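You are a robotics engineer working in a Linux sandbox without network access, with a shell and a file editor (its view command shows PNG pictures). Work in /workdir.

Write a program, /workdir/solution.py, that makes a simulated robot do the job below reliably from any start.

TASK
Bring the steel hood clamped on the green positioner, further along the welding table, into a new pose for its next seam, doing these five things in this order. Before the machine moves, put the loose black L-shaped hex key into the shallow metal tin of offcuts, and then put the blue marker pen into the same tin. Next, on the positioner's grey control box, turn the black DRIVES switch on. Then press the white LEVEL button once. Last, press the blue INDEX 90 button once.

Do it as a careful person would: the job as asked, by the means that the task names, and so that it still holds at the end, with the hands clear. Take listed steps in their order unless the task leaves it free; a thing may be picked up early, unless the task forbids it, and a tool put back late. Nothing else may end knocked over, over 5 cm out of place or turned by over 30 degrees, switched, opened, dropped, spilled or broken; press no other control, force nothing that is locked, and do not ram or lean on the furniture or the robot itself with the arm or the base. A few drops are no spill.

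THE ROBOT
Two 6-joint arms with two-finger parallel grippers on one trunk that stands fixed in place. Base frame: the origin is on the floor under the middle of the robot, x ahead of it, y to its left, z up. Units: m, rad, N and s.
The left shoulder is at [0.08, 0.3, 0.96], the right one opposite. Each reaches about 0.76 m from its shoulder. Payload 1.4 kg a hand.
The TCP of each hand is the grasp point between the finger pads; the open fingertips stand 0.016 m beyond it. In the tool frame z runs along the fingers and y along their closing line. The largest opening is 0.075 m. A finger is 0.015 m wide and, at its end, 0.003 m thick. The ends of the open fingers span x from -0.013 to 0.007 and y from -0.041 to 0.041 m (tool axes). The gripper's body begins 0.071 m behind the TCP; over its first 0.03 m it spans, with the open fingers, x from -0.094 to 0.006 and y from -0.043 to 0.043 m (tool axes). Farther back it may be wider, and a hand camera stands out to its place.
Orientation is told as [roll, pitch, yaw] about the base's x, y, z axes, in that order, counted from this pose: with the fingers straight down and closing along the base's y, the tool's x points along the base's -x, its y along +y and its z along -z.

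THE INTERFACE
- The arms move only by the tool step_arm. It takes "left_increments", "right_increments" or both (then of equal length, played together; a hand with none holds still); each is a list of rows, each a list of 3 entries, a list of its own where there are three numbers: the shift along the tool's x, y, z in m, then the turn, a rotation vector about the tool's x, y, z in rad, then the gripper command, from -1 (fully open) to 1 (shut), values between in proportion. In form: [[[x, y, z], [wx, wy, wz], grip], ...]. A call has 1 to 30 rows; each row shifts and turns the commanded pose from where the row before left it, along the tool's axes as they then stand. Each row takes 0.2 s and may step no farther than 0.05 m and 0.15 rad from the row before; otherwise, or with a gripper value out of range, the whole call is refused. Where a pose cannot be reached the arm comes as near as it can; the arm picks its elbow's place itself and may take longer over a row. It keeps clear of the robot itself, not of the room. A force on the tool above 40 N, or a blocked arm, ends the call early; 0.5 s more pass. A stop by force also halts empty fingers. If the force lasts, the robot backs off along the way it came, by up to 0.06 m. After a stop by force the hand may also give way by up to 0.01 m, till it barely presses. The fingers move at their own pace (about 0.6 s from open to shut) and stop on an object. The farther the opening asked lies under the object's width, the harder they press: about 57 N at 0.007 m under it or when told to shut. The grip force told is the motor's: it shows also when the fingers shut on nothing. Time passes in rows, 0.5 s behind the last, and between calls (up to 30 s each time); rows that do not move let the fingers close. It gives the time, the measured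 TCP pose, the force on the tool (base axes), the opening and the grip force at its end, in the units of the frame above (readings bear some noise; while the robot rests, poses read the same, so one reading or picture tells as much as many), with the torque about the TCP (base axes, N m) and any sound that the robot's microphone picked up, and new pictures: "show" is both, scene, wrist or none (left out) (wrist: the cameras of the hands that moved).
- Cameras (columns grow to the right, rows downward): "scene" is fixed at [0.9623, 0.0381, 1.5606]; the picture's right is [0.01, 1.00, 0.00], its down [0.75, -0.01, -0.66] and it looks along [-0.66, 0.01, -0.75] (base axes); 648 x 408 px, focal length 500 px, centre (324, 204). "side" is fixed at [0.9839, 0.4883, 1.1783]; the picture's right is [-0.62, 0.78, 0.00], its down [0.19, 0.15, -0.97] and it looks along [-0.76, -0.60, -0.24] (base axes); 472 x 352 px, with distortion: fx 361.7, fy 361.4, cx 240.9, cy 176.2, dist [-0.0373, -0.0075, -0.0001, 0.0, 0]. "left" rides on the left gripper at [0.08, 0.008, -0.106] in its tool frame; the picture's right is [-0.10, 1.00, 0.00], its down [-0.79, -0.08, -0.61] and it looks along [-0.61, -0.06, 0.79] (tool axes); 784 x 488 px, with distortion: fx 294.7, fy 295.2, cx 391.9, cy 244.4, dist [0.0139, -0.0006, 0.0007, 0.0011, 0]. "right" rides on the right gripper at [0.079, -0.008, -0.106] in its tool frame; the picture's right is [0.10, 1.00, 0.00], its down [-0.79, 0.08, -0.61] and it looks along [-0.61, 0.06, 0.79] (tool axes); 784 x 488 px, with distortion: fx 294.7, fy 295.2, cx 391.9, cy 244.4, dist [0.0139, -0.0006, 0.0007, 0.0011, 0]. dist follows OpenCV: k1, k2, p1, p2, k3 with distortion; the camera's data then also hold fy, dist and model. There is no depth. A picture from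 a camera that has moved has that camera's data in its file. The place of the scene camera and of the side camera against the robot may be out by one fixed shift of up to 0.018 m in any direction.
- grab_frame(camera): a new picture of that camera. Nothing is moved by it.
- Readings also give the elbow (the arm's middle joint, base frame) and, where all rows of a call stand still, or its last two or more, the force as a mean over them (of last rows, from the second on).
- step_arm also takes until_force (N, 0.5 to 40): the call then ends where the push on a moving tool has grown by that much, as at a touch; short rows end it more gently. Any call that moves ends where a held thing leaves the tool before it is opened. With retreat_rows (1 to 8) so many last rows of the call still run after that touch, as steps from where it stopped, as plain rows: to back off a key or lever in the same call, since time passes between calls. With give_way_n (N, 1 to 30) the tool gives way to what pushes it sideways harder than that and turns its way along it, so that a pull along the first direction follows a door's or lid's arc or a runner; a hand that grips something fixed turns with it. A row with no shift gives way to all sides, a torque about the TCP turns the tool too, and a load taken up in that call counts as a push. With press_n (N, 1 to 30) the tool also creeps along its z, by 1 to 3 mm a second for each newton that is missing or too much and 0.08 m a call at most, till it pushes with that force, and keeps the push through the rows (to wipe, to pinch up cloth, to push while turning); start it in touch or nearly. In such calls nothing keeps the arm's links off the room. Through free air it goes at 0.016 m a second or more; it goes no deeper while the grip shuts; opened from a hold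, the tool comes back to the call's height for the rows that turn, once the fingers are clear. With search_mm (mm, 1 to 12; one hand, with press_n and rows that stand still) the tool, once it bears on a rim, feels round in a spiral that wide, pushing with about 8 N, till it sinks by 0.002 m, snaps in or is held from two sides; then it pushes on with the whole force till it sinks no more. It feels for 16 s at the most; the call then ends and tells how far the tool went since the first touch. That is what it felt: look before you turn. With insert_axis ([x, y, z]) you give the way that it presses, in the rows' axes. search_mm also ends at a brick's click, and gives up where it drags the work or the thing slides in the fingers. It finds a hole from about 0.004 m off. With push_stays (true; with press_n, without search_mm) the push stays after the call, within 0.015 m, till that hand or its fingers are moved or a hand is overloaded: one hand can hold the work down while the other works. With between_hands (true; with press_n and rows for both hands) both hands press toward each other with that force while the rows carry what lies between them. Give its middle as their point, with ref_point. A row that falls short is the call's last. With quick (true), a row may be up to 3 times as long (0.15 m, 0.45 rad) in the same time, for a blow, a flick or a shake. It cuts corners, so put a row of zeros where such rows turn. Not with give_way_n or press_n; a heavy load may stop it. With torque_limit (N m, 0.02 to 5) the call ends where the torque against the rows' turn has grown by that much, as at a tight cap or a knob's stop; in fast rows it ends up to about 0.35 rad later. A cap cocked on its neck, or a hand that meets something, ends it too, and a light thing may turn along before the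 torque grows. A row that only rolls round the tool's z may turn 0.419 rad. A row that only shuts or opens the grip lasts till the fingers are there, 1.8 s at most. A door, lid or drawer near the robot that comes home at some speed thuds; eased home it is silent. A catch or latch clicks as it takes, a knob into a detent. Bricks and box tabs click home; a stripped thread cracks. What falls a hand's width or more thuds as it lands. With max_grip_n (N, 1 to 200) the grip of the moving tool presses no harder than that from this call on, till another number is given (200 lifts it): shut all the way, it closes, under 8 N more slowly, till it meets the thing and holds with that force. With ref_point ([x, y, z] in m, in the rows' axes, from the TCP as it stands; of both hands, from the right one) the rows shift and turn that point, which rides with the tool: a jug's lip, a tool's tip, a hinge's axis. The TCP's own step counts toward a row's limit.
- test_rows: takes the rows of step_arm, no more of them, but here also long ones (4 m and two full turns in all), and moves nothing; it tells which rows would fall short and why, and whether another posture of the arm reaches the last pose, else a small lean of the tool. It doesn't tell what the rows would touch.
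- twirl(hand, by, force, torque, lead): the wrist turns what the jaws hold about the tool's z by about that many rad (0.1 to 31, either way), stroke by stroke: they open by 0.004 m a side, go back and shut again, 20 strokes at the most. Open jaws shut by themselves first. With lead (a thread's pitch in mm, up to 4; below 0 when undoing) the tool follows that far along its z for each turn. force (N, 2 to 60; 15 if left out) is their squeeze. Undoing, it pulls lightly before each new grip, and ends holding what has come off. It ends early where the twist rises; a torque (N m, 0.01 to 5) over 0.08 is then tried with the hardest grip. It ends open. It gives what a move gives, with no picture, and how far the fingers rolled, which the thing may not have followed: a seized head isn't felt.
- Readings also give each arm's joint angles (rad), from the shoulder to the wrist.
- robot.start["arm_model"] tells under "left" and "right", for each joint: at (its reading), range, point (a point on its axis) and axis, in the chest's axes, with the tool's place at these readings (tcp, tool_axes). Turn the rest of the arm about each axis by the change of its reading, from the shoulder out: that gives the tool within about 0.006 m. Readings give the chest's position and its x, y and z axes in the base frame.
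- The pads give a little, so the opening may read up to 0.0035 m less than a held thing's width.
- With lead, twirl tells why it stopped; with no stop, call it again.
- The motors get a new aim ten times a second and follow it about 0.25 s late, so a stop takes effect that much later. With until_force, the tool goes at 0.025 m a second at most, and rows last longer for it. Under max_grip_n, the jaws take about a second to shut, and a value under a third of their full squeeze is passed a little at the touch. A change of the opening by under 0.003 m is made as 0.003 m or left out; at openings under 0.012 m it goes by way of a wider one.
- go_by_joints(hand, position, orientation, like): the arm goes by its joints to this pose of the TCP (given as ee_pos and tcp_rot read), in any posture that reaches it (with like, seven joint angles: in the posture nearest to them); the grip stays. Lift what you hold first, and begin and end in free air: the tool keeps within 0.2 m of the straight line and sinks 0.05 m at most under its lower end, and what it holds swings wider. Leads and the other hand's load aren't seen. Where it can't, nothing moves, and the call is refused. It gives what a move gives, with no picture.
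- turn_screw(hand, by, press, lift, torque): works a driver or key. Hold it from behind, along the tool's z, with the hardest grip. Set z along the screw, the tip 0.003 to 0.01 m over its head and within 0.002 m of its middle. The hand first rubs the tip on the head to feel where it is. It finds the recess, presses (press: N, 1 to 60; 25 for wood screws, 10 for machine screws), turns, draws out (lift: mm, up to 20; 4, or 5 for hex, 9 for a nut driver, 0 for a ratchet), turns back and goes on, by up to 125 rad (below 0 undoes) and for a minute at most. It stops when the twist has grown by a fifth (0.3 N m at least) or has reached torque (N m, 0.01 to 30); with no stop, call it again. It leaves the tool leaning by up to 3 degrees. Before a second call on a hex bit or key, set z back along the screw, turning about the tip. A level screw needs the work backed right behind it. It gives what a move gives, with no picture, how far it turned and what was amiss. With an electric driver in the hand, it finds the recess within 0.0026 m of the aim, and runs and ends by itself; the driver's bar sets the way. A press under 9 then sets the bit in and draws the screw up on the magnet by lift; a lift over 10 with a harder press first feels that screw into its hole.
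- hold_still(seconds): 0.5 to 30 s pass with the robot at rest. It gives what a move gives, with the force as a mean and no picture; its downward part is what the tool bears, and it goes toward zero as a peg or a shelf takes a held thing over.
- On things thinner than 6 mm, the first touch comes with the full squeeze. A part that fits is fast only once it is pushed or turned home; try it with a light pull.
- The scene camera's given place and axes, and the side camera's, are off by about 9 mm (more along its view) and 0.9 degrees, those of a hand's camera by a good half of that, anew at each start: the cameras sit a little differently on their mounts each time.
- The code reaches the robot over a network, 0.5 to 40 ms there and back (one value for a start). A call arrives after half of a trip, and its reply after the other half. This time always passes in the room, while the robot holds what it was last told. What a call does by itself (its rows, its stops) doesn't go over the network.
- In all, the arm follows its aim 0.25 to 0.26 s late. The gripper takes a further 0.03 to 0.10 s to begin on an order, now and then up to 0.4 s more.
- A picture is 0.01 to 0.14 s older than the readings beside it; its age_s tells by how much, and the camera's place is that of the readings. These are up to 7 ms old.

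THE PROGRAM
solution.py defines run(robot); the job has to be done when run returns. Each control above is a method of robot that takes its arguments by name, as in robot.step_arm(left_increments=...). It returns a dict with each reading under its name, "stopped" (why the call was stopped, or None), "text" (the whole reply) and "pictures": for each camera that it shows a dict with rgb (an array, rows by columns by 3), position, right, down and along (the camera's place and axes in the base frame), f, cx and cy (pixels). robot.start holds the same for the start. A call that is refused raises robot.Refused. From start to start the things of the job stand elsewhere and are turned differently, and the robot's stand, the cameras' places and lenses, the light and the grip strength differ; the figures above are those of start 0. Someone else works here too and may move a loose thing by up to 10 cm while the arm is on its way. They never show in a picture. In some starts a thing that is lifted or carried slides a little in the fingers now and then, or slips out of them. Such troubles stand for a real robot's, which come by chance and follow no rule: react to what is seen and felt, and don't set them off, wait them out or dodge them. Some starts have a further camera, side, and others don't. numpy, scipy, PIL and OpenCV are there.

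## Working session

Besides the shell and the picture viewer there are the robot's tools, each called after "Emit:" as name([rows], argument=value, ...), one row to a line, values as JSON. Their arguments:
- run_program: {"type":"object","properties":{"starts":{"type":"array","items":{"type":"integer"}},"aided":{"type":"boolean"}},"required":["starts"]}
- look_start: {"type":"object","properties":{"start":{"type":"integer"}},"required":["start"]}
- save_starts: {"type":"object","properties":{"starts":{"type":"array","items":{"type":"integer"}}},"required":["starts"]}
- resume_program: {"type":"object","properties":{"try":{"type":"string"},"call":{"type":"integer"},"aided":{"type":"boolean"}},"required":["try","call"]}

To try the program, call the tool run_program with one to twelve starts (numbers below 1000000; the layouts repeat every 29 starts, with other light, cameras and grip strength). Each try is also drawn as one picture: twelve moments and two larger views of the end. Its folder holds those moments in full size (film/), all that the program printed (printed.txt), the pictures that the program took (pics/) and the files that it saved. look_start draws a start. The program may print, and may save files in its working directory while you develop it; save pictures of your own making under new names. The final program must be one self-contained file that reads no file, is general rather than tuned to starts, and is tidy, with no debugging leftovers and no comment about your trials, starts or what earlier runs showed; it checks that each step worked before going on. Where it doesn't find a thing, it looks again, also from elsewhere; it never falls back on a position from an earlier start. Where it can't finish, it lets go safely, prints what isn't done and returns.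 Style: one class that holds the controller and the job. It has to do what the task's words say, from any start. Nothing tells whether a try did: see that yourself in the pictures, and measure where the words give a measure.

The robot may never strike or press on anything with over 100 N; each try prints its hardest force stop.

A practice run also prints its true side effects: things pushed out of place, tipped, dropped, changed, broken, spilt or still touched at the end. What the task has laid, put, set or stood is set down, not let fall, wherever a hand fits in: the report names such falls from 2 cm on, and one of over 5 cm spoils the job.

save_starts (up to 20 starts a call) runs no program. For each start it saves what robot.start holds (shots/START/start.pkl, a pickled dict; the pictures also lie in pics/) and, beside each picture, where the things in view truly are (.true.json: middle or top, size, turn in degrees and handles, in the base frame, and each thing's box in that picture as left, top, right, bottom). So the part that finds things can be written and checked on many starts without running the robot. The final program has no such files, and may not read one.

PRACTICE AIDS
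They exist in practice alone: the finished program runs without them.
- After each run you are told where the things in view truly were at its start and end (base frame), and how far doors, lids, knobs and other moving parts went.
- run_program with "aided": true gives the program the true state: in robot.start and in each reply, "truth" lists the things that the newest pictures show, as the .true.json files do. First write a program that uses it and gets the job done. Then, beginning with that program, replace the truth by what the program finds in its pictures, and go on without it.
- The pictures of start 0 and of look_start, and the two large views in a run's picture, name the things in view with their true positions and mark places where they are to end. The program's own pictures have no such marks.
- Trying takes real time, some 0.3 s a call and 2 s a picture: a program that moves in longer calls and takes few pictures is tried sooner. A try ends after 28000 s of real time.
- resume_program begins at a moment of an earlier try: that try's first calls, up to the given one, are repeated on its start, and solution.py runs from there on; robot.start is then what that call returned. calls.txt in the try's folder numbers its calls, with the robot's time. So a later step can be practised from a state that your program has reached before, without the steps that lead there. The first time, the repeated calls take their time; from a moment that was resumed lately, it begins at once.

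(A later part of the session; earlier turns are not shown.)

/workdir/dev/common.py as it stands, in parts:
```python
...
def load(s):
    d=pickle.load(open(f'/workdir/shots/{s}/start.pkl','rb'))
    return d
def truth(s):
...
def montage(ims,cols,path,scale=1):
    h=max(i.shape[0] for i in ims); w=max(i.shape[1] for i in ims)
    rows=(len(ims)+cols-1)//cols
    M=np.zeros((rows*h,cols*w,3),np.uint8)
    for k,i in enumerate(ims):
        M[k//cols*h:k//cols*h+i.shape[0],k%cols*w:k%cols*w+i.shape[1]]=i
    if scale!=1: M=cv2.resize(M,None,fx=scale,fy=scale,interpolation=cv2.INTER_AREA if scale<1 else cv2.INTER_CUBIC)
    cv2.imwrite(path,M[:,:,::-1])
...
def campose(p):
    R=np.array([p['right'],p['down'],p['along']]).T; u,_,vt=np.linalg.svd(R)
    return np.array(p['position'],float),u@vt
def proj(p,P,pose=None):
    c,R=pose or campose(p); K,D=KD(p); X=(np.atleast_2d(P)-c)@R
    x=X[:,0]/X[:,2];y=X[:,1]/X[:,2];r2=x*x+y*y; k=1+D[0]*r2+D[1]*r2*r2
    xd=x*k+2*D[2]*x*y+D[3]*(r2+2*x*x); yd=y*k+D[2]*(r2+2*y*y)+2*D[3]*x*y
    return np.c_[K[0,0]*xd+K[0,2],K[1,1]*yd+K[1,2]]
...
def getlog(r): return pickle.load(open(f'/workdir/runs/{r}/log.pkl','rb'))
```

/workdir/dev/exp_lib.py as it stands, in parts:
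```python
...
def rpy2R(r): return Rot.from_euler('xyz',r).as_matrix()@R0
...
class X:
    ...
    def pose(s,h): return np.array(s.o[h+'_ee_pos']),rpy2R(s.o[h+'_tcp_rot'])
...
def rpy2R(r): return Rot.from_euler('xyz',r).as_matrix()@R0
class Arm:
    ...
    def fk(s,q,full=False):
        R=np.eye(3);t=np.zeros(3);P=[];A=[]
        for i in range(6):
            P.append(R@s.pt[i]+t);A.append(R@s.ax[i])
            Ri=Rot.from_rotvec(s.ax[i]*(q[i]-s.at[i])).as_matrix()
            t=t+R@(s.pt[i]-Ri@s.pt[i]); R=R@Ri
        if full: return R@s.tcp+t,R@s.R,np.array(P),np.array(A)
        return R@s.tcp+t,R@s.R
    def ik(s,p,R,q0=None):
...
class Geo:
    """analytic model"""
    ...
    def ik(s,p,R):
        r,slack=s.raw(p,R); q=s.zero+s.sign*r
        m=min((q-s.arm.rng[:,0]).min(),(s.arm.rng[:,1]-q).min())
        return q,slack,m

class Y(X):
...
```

View /workdir/dev/z.png

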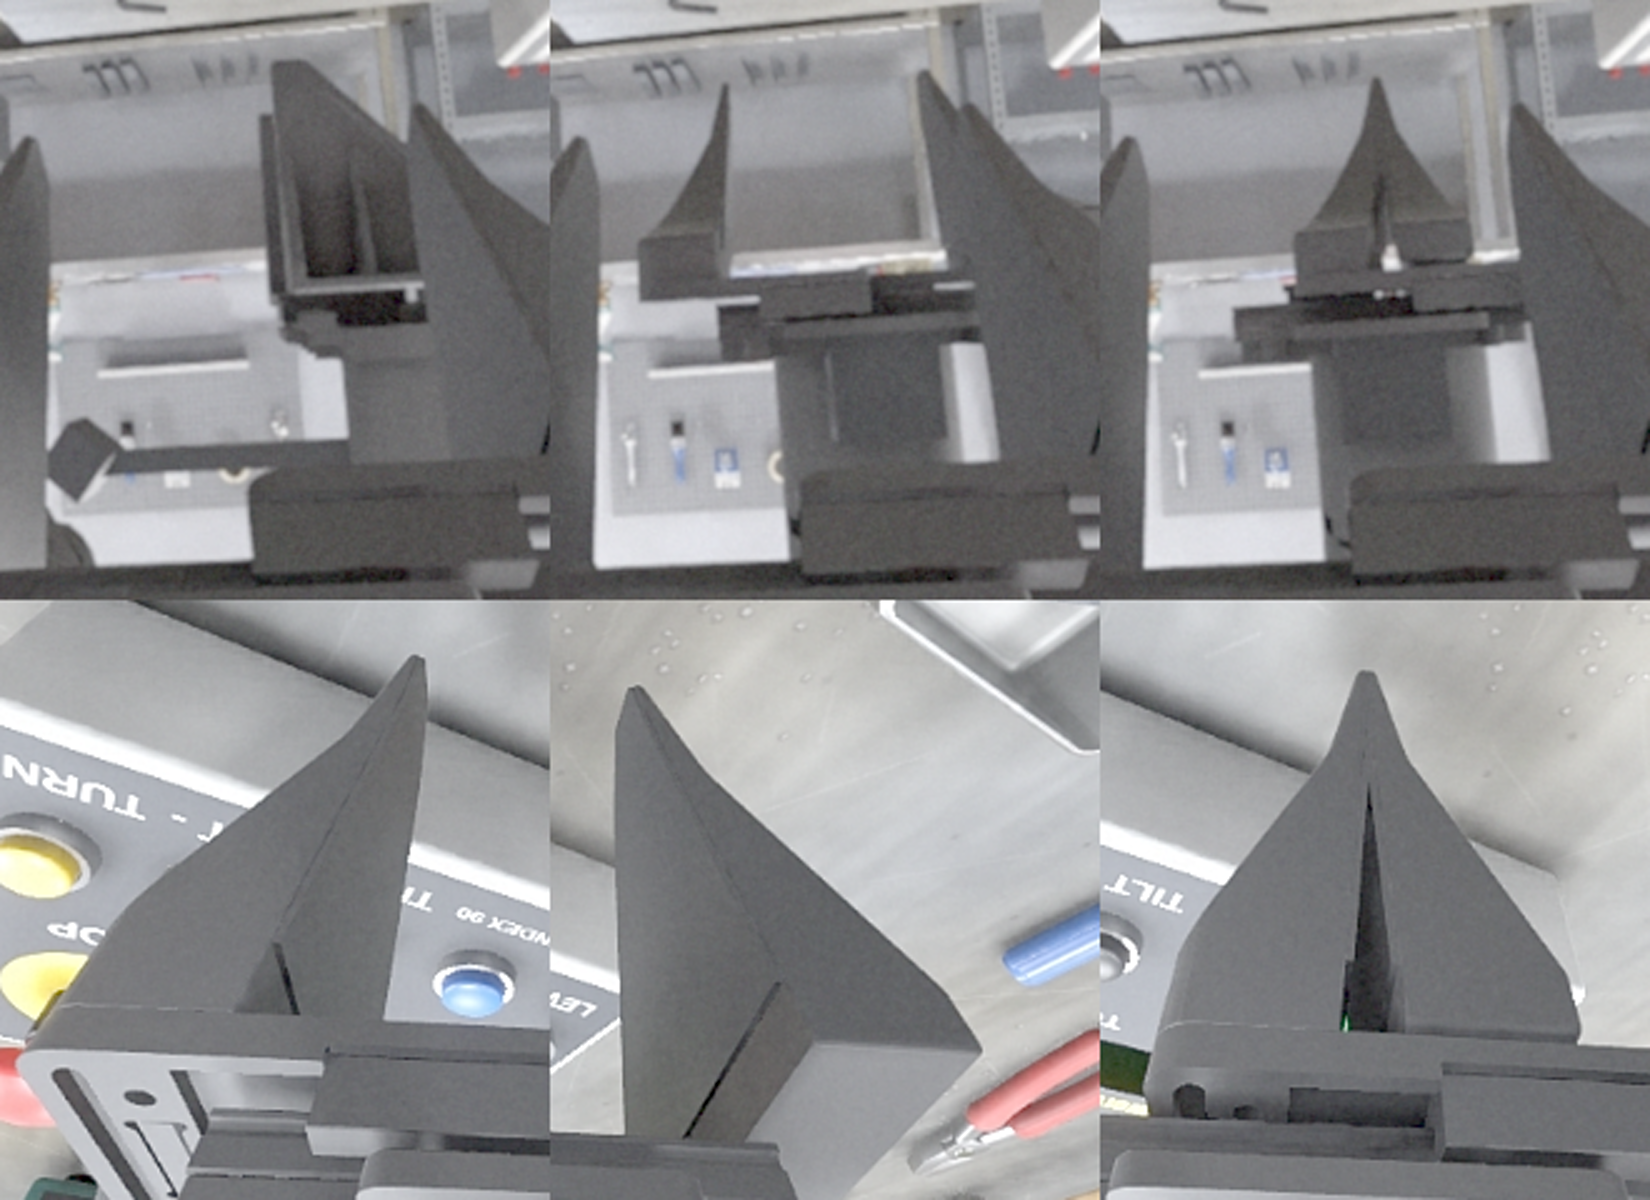

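```bash
cd /workdir/dev; cat > stiff.py <<'E'
from common import *; from kin import *
for run in ['004_start0','004_start9','004_start17']:
    L=getlog(run); d=L[0][1]
    for h in ['right','left']:
        A=Arm(d['arm_model'][h],np.array(d['chest position'])); G=Geo(A,h); X=[];Y=[]
        for l in L[1:]:
            if l[2]!=h: continue
            o=l[1]; qm=G.ik(np.array(o[h+'_ee_pos']),rpy2R(o[h+'_tcp_rot']))[0]; qc=G.ik(*l[3])[0]
            p,R,P,Ax=A.fk(qm,True); J=np.vstack([np.cross(Ax,p-P).T,Ax.T])
            X.append(qm-qc); Y.append(J.T@np.r_[o[h+'_wrist_force'],o[h+'_wrist_torque']])
        X=np.array(X);Y=np.array(Y)
        print(run,h,' | '.join('%5.1f %5.2f r%.2f'%(*np.polyfit(X[:,j],Y[:,j],1),np.corrcoef(X[:,j],Y[:,j])[0,1]) for j in range(6)), Y.std(0).round(2))
E
python3 stiff.py
```

```text
004_start0 right  68.6 -0.05 r0.57 |  -7.5  0.07 r-0.14 |  10.1  0.13 r0.12 |  19.5  0.05 r0.14 |  -3.2 -0.02 r-0.08 |   9.9  0.02 r0.39 [0.45 0.78 1.26 1.21 0.13 0.13]
004_start0 left  29.2  0.04 r0.29 |   0.5  0.05 r0.01 |   1.0 -0.08 r0.02 |  12.3 -0.11 r0.17 |   2.6  0.00 r0.07 |   5.1 -0.01 r0.18 [0.31 0.58 1.05 1.05 0.13 0.13]
004_start9 right  19.5 -0.02 r0.20 |  -8.6  0.37 r-0.13 |  17.3  0.22 r0.21 | -16.4  0.20 r-0.12 |  -8.5  0.01 r-0.24 |   4.4  0.01 r0.16 [0.29 0.89 1.43 1.31 0.11 0.19]
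004_start9 left  37.5 -0.09 r0.29 |  20.9  0.55 r0.26 |  22.7  0.78 r0.16 |  13.8  0.66 r0.11 | -19.0  0.01 r-0.42 |  12.3  0.07 r0.27 [0.47 0.91 1.38 1.29 0.18 0.27]
004_start17 right  73.1 -0.08 r0.46 |   4.6  0.20 r0.08 |  21.6  0.03 r0.30 |   8.3  0.11 r0.08 |  -8.1  0.01 r-0.15 |   7.9 -0.01 r0.23 [0.45 0.76 1.17 1.17 0.2  0.2 ]
004_start17 left  75.3 -0.05 r0.63 | -13.9  0.01 r-0.16 |   4.4  0.03 r0.03 |  69.0  0.44 r0.35 | -11.3  0.00 r-0.21 |  21.8  0.05 r0.57 [0.46 0.89 1.49 1.36 0.17 0.18]
```

```bash
cd /workdir/dev; python3 -c "
from common import *
def rr(p,t,z,res,a,b):
    c=np.array(t['centre'][:2]); y=np.radians(t['yaw']); U,V=np.meshgrid(np.arange(-a,a,res),np.arange(b,-b,-res))
    P=np.c_[c[0]+U.ravel()*np.cos(y)-V.ravel()*np.sin(y),c[1]+U.ravel()*np.sin(y)+V.ravel()*np.cos(y),np.full(U.size,z)]
    uv=proj(p,P).astype(np.float32); return cv2.remap(p['rgb'],uv[:,0].reshape(U.shape),uv[:,1].reshape(U.shape),cv2.INTER_CUBIC)
ims=[]
for run,idx in (('004_start0',[3,22]),('004_start9',[3,8]),('004_start17',[3,25])):
    L=getlog(run); T={t['name']:t for t in L[0][1]['truth']}
    for i in idx: ims.append(rr(L[i][1]['pictures'][L[i][2]],T['offcut tin'],0.845,0.0005,0.11,0.075))
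ims=ims[:4]+ims[4:]
for s in (0,5,29): ims.append(rr(load(s)['pictures']['left'],truth(s)['marker pen'],0.809,0.0005,0.11,0.075))
for s in (8,21,23): ims.append(rr(load(s)['pictures']['right'],truth(s)['hex key'],0.803,0.0005,0.11,0.075))
montage(ims,4,'z.png',1)
"
```

```text
(no output)
```

View /workdir/dev/z.png

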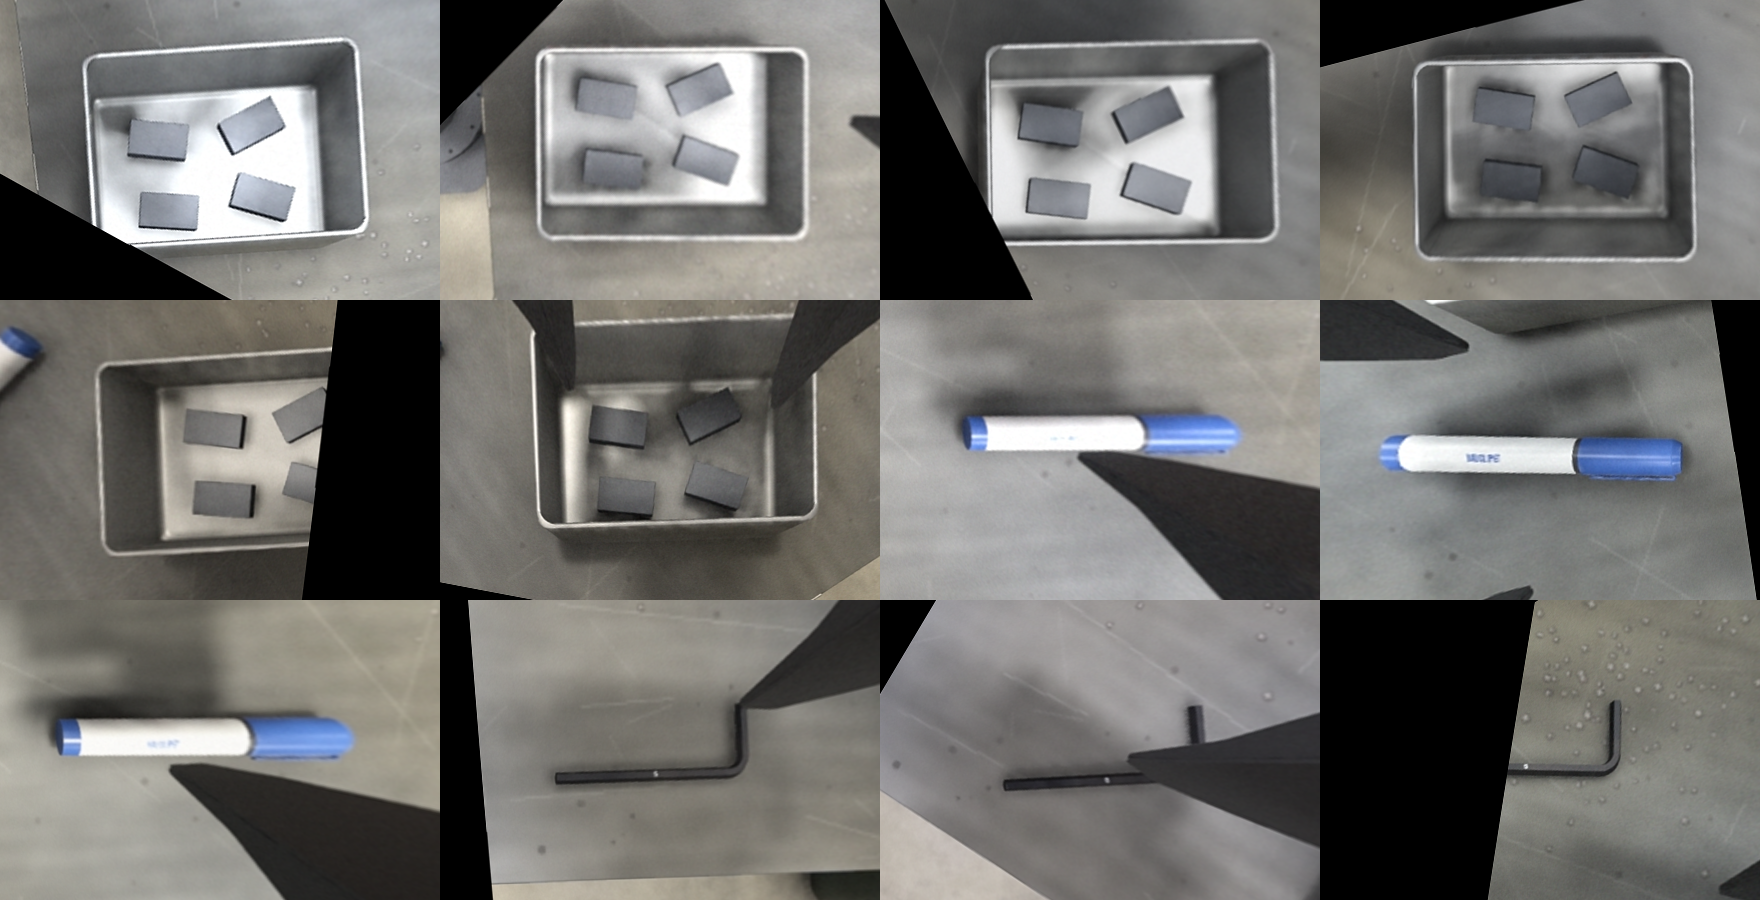

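```bash
cd /workdir/dev; cat > fing.py <<'E'
from common import *; from kin import *
# nominal mount variation
L=getlog('004_start17')
for l in L[22:34]:
    h=l[2]; o=l[1]; p=np.array(o[h+'_ee_pos']); R=rpy2R(o[h+'_tcp_rot']); c,Rc=campose(o['pictures'][h]); print((R.T@(c-p)*1e3).round(1),np.degrees(Rot.from_matrix(R.T@Rc).as_rotvec()).round(2),np.round(o[h+'_tcp_rot'],2)) if l in L[22:34:3] else 0
V=[]
for s in range(40):
    d=load(s)
    for h in ('left','right'):
        p=d['pictures'][h]; t=np.array(d[h+'_ee_pos']); R=rpy2R(d[h+'_tcp_rot']); c,Rc=campose(p)
        V.append(dict(s=s,h=h,p=p,pose=(R.T@(c-t),R.T@Rc),w=d[h+'_width']/2,lum=cv2.GaussianBlur(p['rgb'].astype(np.float32).mean(2),(0,0),0.7),x=np.zeros(6)))
for h in ('left','right'): print(h,np.mean([v['pose'][0] for v in V if v['h']==h],0),np.std([v['pose'][0] for v in V if v['h']==h],0))
do=np.array([0.002,0.012,0.022,0.035,0.05]); di=np.array([0.001,0.01,0.02,0.035])
m=np.r_[[0.002,0.0045,0.008,0.015,0.025],[-0.005,-0.012,-0.021,-0.035],0.0155]
def model(m,w):
    P=[];T=[];N=[]
    for sg in (-1,1):
        o=np.c_[np.full(5,0.006),sg*(w+m[:5]),0.016-do]; i=np.c_[m[5:9],np.full(4,sg*w),0.016-di]
        for poly,n in ((o,[0,sg,0]),(i,[0,-sg,0])):
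            for a,b in zip(poly,poly[1:]):
                for t in (np.arange(5)+.5)/5: P.append(a+t*(b-a));T.append(b-a);N.append(n)
        for y in (0.0002,0.0006,0.001): P.append([0.005,sg*(w+y),m[9]]);T.append([0,1,0]);N.append([0,0,1])
    return np.array(P),np.array(T,float),np.array(N,float)
piv=np.array([0,0,0.016])
def app(pose,x):
    Q=Rot.from_rotvec(x[3:]).as_matrix(); return pose[0]+x[:3],Q@pose[1]
def search(v,m,L):
    P,T,N=model(m,v['w']); p=v['p']; pose=app(v['pose'],v['x']); uv=proj(p,P,pose); t=proj(p,P+1e-3*T,pose)-uv; n=np.c_[t[:,1],-t[:,0]]; n/=np.linalg.norm(n,axis=1)[:,None]
    n*=np.sign(((proj(p,P+1e-4*N,pose)-uv)*n).sum(1))[:,None]
    s=np.arange(-L-1,L+1.01,0.5); G=(uv[:,None]+s[None,:,None]*n[:,None]).astype(np.float32)
    pr=cv2.remap(v['lum'],G[...,0],G[...,1],cv2.INTER_LINEAR); g=(pr[:,2:]-pr[:,:-2])/(pr.mean(1)[:,None]+15); ss=s[1:-1]
    j=np.clip((g*np.exp(-0.5*(ss/L)**2)).argmax(1),1,len(ss)-2); i=np.arange(len(P))
    a,b,c=g[i,j-1],g[i,j],g[i,j+1]; d=ss[j]+0.5*np.clip(0.5*(a-c)/np.minimum(a-2*b+c,-1e-6),-1,1); ok=(b>0.07)&(b>=a)&(b>=c)
    return np.nonzero(ok)[0],(uv+d[:,None]*n)[ok],n[ok]
sig=np.array([.003]*3+[.005]*3)
for L in (25,18,12,8,6,4,3,3,2,2):
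    H=np.eye(len(m))*1e4; g=np.zeros(len(m)); st=[]; rs=[]
    for v in V:
        i,uv,n=search(v,m,L)
        res=lambda m,x:((proj(v['p'],model(m,v['w'])[0][i],app(v['pose'],x))-uv)*n).sum(1)
        r=res(m,v['x']); w=1/(1+(r/(L/4))**2)
        Jx=np.array([(res(m,v['x']+1e-5*e)-r)/1e-5 for e in np.eye(6)]).T; Jm=np.array([(res(m+1e-5*e,v['x'])-r)/1e-5 for e in np.eye(len(m))]).T
        Ai=np.linalg.inv(Jx.T@(w[:,None]*Jx)+np.diag(1/sig**2)); B=Jx.T@(w[:,None]*Jm); gx=Jx.T@(w*r)+v['x']/sig**2
        H+=Jm.T@(w[:,None]*Jm)-B.T@Ai@B; g+=Jm.T@(w*r)-B.T@Ai@gx; st.append((Ai,B,gx)); rs.append(((abs(r)<0.7).sum(),np.median(abs(r))))
    dm=-np.linalg.solve(H,g) if L<15 else 0*m; m=m+dm
    for v,(Ai,B,gx) in zip(V,st): v['x']=v['x']-Ai@(gx+B@dm)
print(m,np.mean(rs,0),np.min(rs,0))
for h in ('left','right'):
    X=np.array([v['x'] for v in V if v['h']==h]); print(h,X.mean(0),X.std(0),abs(X).max(0))
ims=[]
for v in V[:6]:
    im=cv2.resize(v['p']['rgb'][170:400,170:620],None,fx=2,fy=2,interpolation=cv2.INTER_CUBIC)
    for u in proj(v['p'],model(m,v['w'])[0],app(v['pose'],v['x'])): cv2.circle(im,(int((u[0]-170+.5)*2),int((u[1]-170+.5)*2)),1,(255,0,255),-1)
    ims.append(im)
montage(ims[:2],2,'z.png')
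E
python3 fing.py
```

```text
[  78.5    8.3 -105.8] [-28.42 -31.42  91.71] [-0.   -0.14 -0.63]
[  78.7    8.5 -106.7] [-28.31 -31.42  91.75] [ 0.   -0.   -0.64]
[  78.9    8.4 -105.6] [-28.27 -31.43  91.72] [ 0.01 -0.91 -0.63]
[  79.2    7.1 -105.8] [-28.4  -31.32  91.77] [-0.66  0.16  1.24]
left [ 0.0795  0.0078 -0.1061] [0.0007 0.0007 0.0002]
right [ 0.0797 -0.0078 -0.1058] [0.0008 0.0002 0.0007]
[ 0.0033  0.0052  0.0067  0.0114  0.0178 -0.0074 -0.0158 -0.0226 -0.0323  0.0187] [64.775   0.1416] [55.     0.087]
left [-0.0008  0.0004  0.0016  0.      0.0002  0.    ] [0.0048 0.0034 0.0051 0.003  0.002  0.0025] [0.0138 0.0081 0.0136 0.0065 0.0051 0.0051]
right [-0.0003 -0.0002  0.0024 -0.0008  0.0004 -0.    ] [0.0041 0.0033 0.0048 0.003  0.0018 0.0026] [0.0106 0.0084 0.0178 0.0079 0.005  0.0066]
```

View /workdir/dev/z.png

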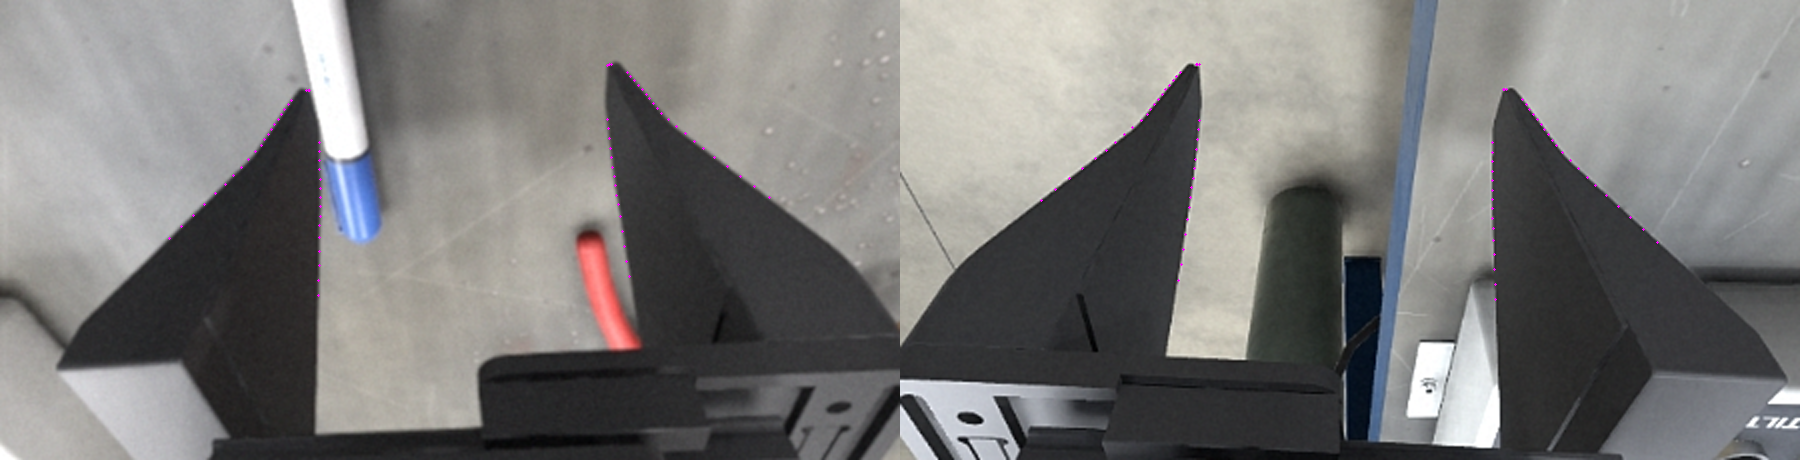

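```bash
cd /workdir; ls; ls dev runs; cat dev/common.py; cat dev/kin.py
```

```text
dev
pics
runs
shots
solution.py
start0
dev:
V.pkl
V2.pkl
ba.py
ba2.py
cal.py
common.py
exp_base.py
exp_lib.py
fing.py
kin.py
lag.py
m0.png
m1.png
m2.png
reach.py
stiff.py
z.png
z2.png

runs:
003_start0
004_start0
004_start17
004_start9
005_start0
import pickle, json, numpy as np, cv2, glob, os
def load(s):
    d=pickle.load(open(f'/workdir/shots/{s}/start.pkl','rb'))
    return d
def truth(s):
    T={}
    for c in ['scene','left','right','side']:
        p=f'/workdir/shots/{s}/pics/000_{c}.true.json'
        if os.path.exists(p):
            for t in json.load(open(p))['things']:
                n=t['name']
                if n=='steel offcut':
                    T.setdefault('offcuts',[])
                    if not any(o['centre']==t['centre'] for o in T['offcuts']): T['offcuts'].append(t)
                else: T.setdefault(n,t)
    return T
def montage(ims,cols,path,scale=1):
    h=max(i.shape[0] for i in ims); w=max(i.shape[1] for i in ims)
    rows=(len(ims)+cols-1)//cols
    M=np.zeros((rows*h,cols*w,3),np.uint8)
    for k,i in enumerate(ims):
        M[k//cols*h:k//cols*h+i.shape[0],k%cols*w:k%cols*w+i.shape[1]]=i
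    if scale!=1: M=cv2.resize(M,None,fx=scale,fy=scale,interpolation=cv2.INTER_AREA if scale<1 else cv2.INTER_CUBIC)
    cv2.imwrite(path,M[:,:,::-1])
from scipy.spatial.transform import Rotation as Rot
from scipy.optimize import least_squares
np.set_printoptions(precision=4,suppress=True,linewidth=170)
def KD(p):
    return np.array([[p['f'],0,p['cx']],[0,p.get('fy',p['f']),p['cy']],[0,0,1.]]),np.array(p.get('dist',np.zeros(5)),float)
def campose(p):
    R=np.array([p['right'],p['down'],p['along']]).T; u,_,vt=np.linalg.svd(R)
    return np.array(p['position'],float),u@vt
def proj(p,P,pose=None):
    c,R=pose or campose(p); K,D=KD(p); X=(np.atleast_2d(P)-c)@R
    x=X[:,0]/X[:,2];y=X[:,1]/X[:,2];r2=x*x+y*y; k=1+D[0]*r2+D[1]*r2*r2
    xd=x*k+2*D[2]*x*y+D[3]*(r2+2*x*x); yd=y*k+D[2]*(r2+2*y*y)+2*D[3]*x*y
    return np.c_[K[0,0]*xd+K[0,2],K[1,1]*yd+K[1,2]]
def ray(p,uv,pose=None):
    c,R=pose or campose(p); K,D=KD(p)
    n=cv2.undistortPoints(np.array(uv,float).reshape(-1,1,2),K,D).reshape(-1,2)
    return c,np.c_[n,np.ones(len(n))]@R.T
def onz(p,uv,z,pose=None):
    c,d=ray(p,uv,pose); return c+d*((z-c[2])/d[:,2])[:,None]
def rect(p,x0,x1,y0,y1,z,res,pose=None):
    xs=np.arange(x1,x0,-res); ys=np.arange(y1,y0,-res); X,Y=np.meshgrid(xs,ys,indexing='ij')
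    uv=proj(p,np.c_[X.ravel(),Y.ravel(),np.full(X.size,z)],pose).astype(np.float32)
    return cv2.remap(p['rgb'],uv[:,0].reshape(X.shape),uv[:,1].reshape(X.shape),cv2.INTER_CUBIC)
def getlog(r): return pickle.load(open(f'/workdir/runs/{r}/log.pkl','rb'))
import numpy as np
from scipy.spatial.transform import Rotation as Rot
from scipy.optimize import least_squares
R0=np.diag([-1.,1,-1])
def rpy2R(r): return Rot.from_euler('xyz',r).as_matrix()@R0
class Arm:
    def __init__(s,m,chest):
        idx=[0,1,3,4,5,6]; s.idx=idx
        s.at=np.array(m['at'])[idx]; s.rng=np.array(m['range'])[idx]
        s.pt=np.array(m['point'])[idx]+chest; s.ax=np.array(m['axis'])[idx]; s.ax/=np.linalg.norm(s.ax,axis=1)[:,None]
        s.tcp=np.array(m['tcp'])+chest; s.R=np.array(m['tool_axes']).T
    def fk(s,q,full=False):
        R=np.eye(3);t=np.zeros(3);P=[];A=[]
        for i in range(6):
            P.append(R@s.pt[i]+t);A.append(R@s.ax[i])
            Ri=Rot.from_rotvec(s.ax[i]*(q[i]-s.at[i])).as_matrix()
            t=t+R@(s.pt[i]-Ri@s.pt[i]); R=R@Ri
        if full: return R@s.tcp+t,R@s.R,np.array(P),np.array(A)
        return R@s.tcp+t,R@s.R
    def ik(s,p,R,q0=None):
        q=(s.at if q0 is None else q0).copy()
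        for it in range(60):
            pp,RR,P,A=s.fk(q,True)
            e=np.r_[p-pp,0.2*Rot.from_matrix(R@RR.T).as_rotvec()]
            if np.linalg.norm(e)<1e-5: break
            J=np.vstack([np.cross(A,pp-P).T,0.2*A.T])
            dq=np.linalg.solve(J.T@J+1e-5*np.eye(6),J.T@e)
            dq*=min(1,0.4/np.abs(dq).max())
            q=np.clip(q+dq,s.rng[:,0],s.rng[:,1])
        return q,np.linalg.norm(e)

class Geo:
    """analytic model"""
    def __init__(s,arm,side):
        s.arm=arm; s.side=side
        P=arm.pt; A=arm.ax
        s.base=P[0].copy(); s.sh=P[1].copy()
        s.r0=np.linalg.norm((P[1]-P[0])[:2]); s.l1=np.linalg.norm(P[2]-P[1]); s.l2=np.linalg.norm(P[3]-P[2])
        W=P[5]+A[5]*((P[4]-P[5])@A[5]); s.l3=np.linalg.norm(W-P[3])
        s.w=arm.R.T@(W-arm.tcp)
        s.zero=np.zeros(6); s.sign=np.array([A[0][2],1,1,1,1,1.])
        s.sign=np.array([np.sign(A[0][2]),1,-1,1,np.sign(A[4][0]),np.sign(A[5][2])])
        s.zero=arm.at-s.sign*s.raw(arm.tcp,arm.R)[0]
    def raw(s,p,R):
        W=p+R@s.w; d=W-s.base; az=np.arctan2(d[1],d[0])
        e=np.array([np.cos(az),np.sin(az),0]); n=np.array([-e[1],e[0],0]); z=R[:,2]
        u=z-n*(z@n); u/=np.linalg.norm(u)
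        J4=W-s.l3*u; r=(J4-s.base)@e-s.r0; h=J4[2]-s.sh[2]; D=np.hypot(r,h)
        slack=s.l1+s.l2-D; Dc=min(D,s.l1+s.l2-1e-9)
        a1=np.arctan2(h,r)+np.arccos(np.clip((s.l1**2+Dc**2-s.l2**2)/(2*s.l1*Dc),-1,1))
        bend=np.arccos(np.clip((Dc**2-s.l1**2-s.l2**2)/(2*s.l1*s.l2),-1,1))
        a2=a1-bend; a3=np.arctan2(u[2],u@e)
        a5=np.cross(u,n); yaw=np.arctan2(z@n,z@u)
        roll=np.arctan2(np.cross(-a5,R[:,0])@-z,-a5@R[:,0])
        return np.array([az,-a1,-bend,a2-a3,yaw,roll]),slack
    def ik(s,p,R):
        r,slack=s.raw(p,R); q=s.zero+s.sign*r
        m=min((q-s.arm.rng[:,0]).min(),(s.arm.rng[:,1]-q).min())
        return q,slack,m
```

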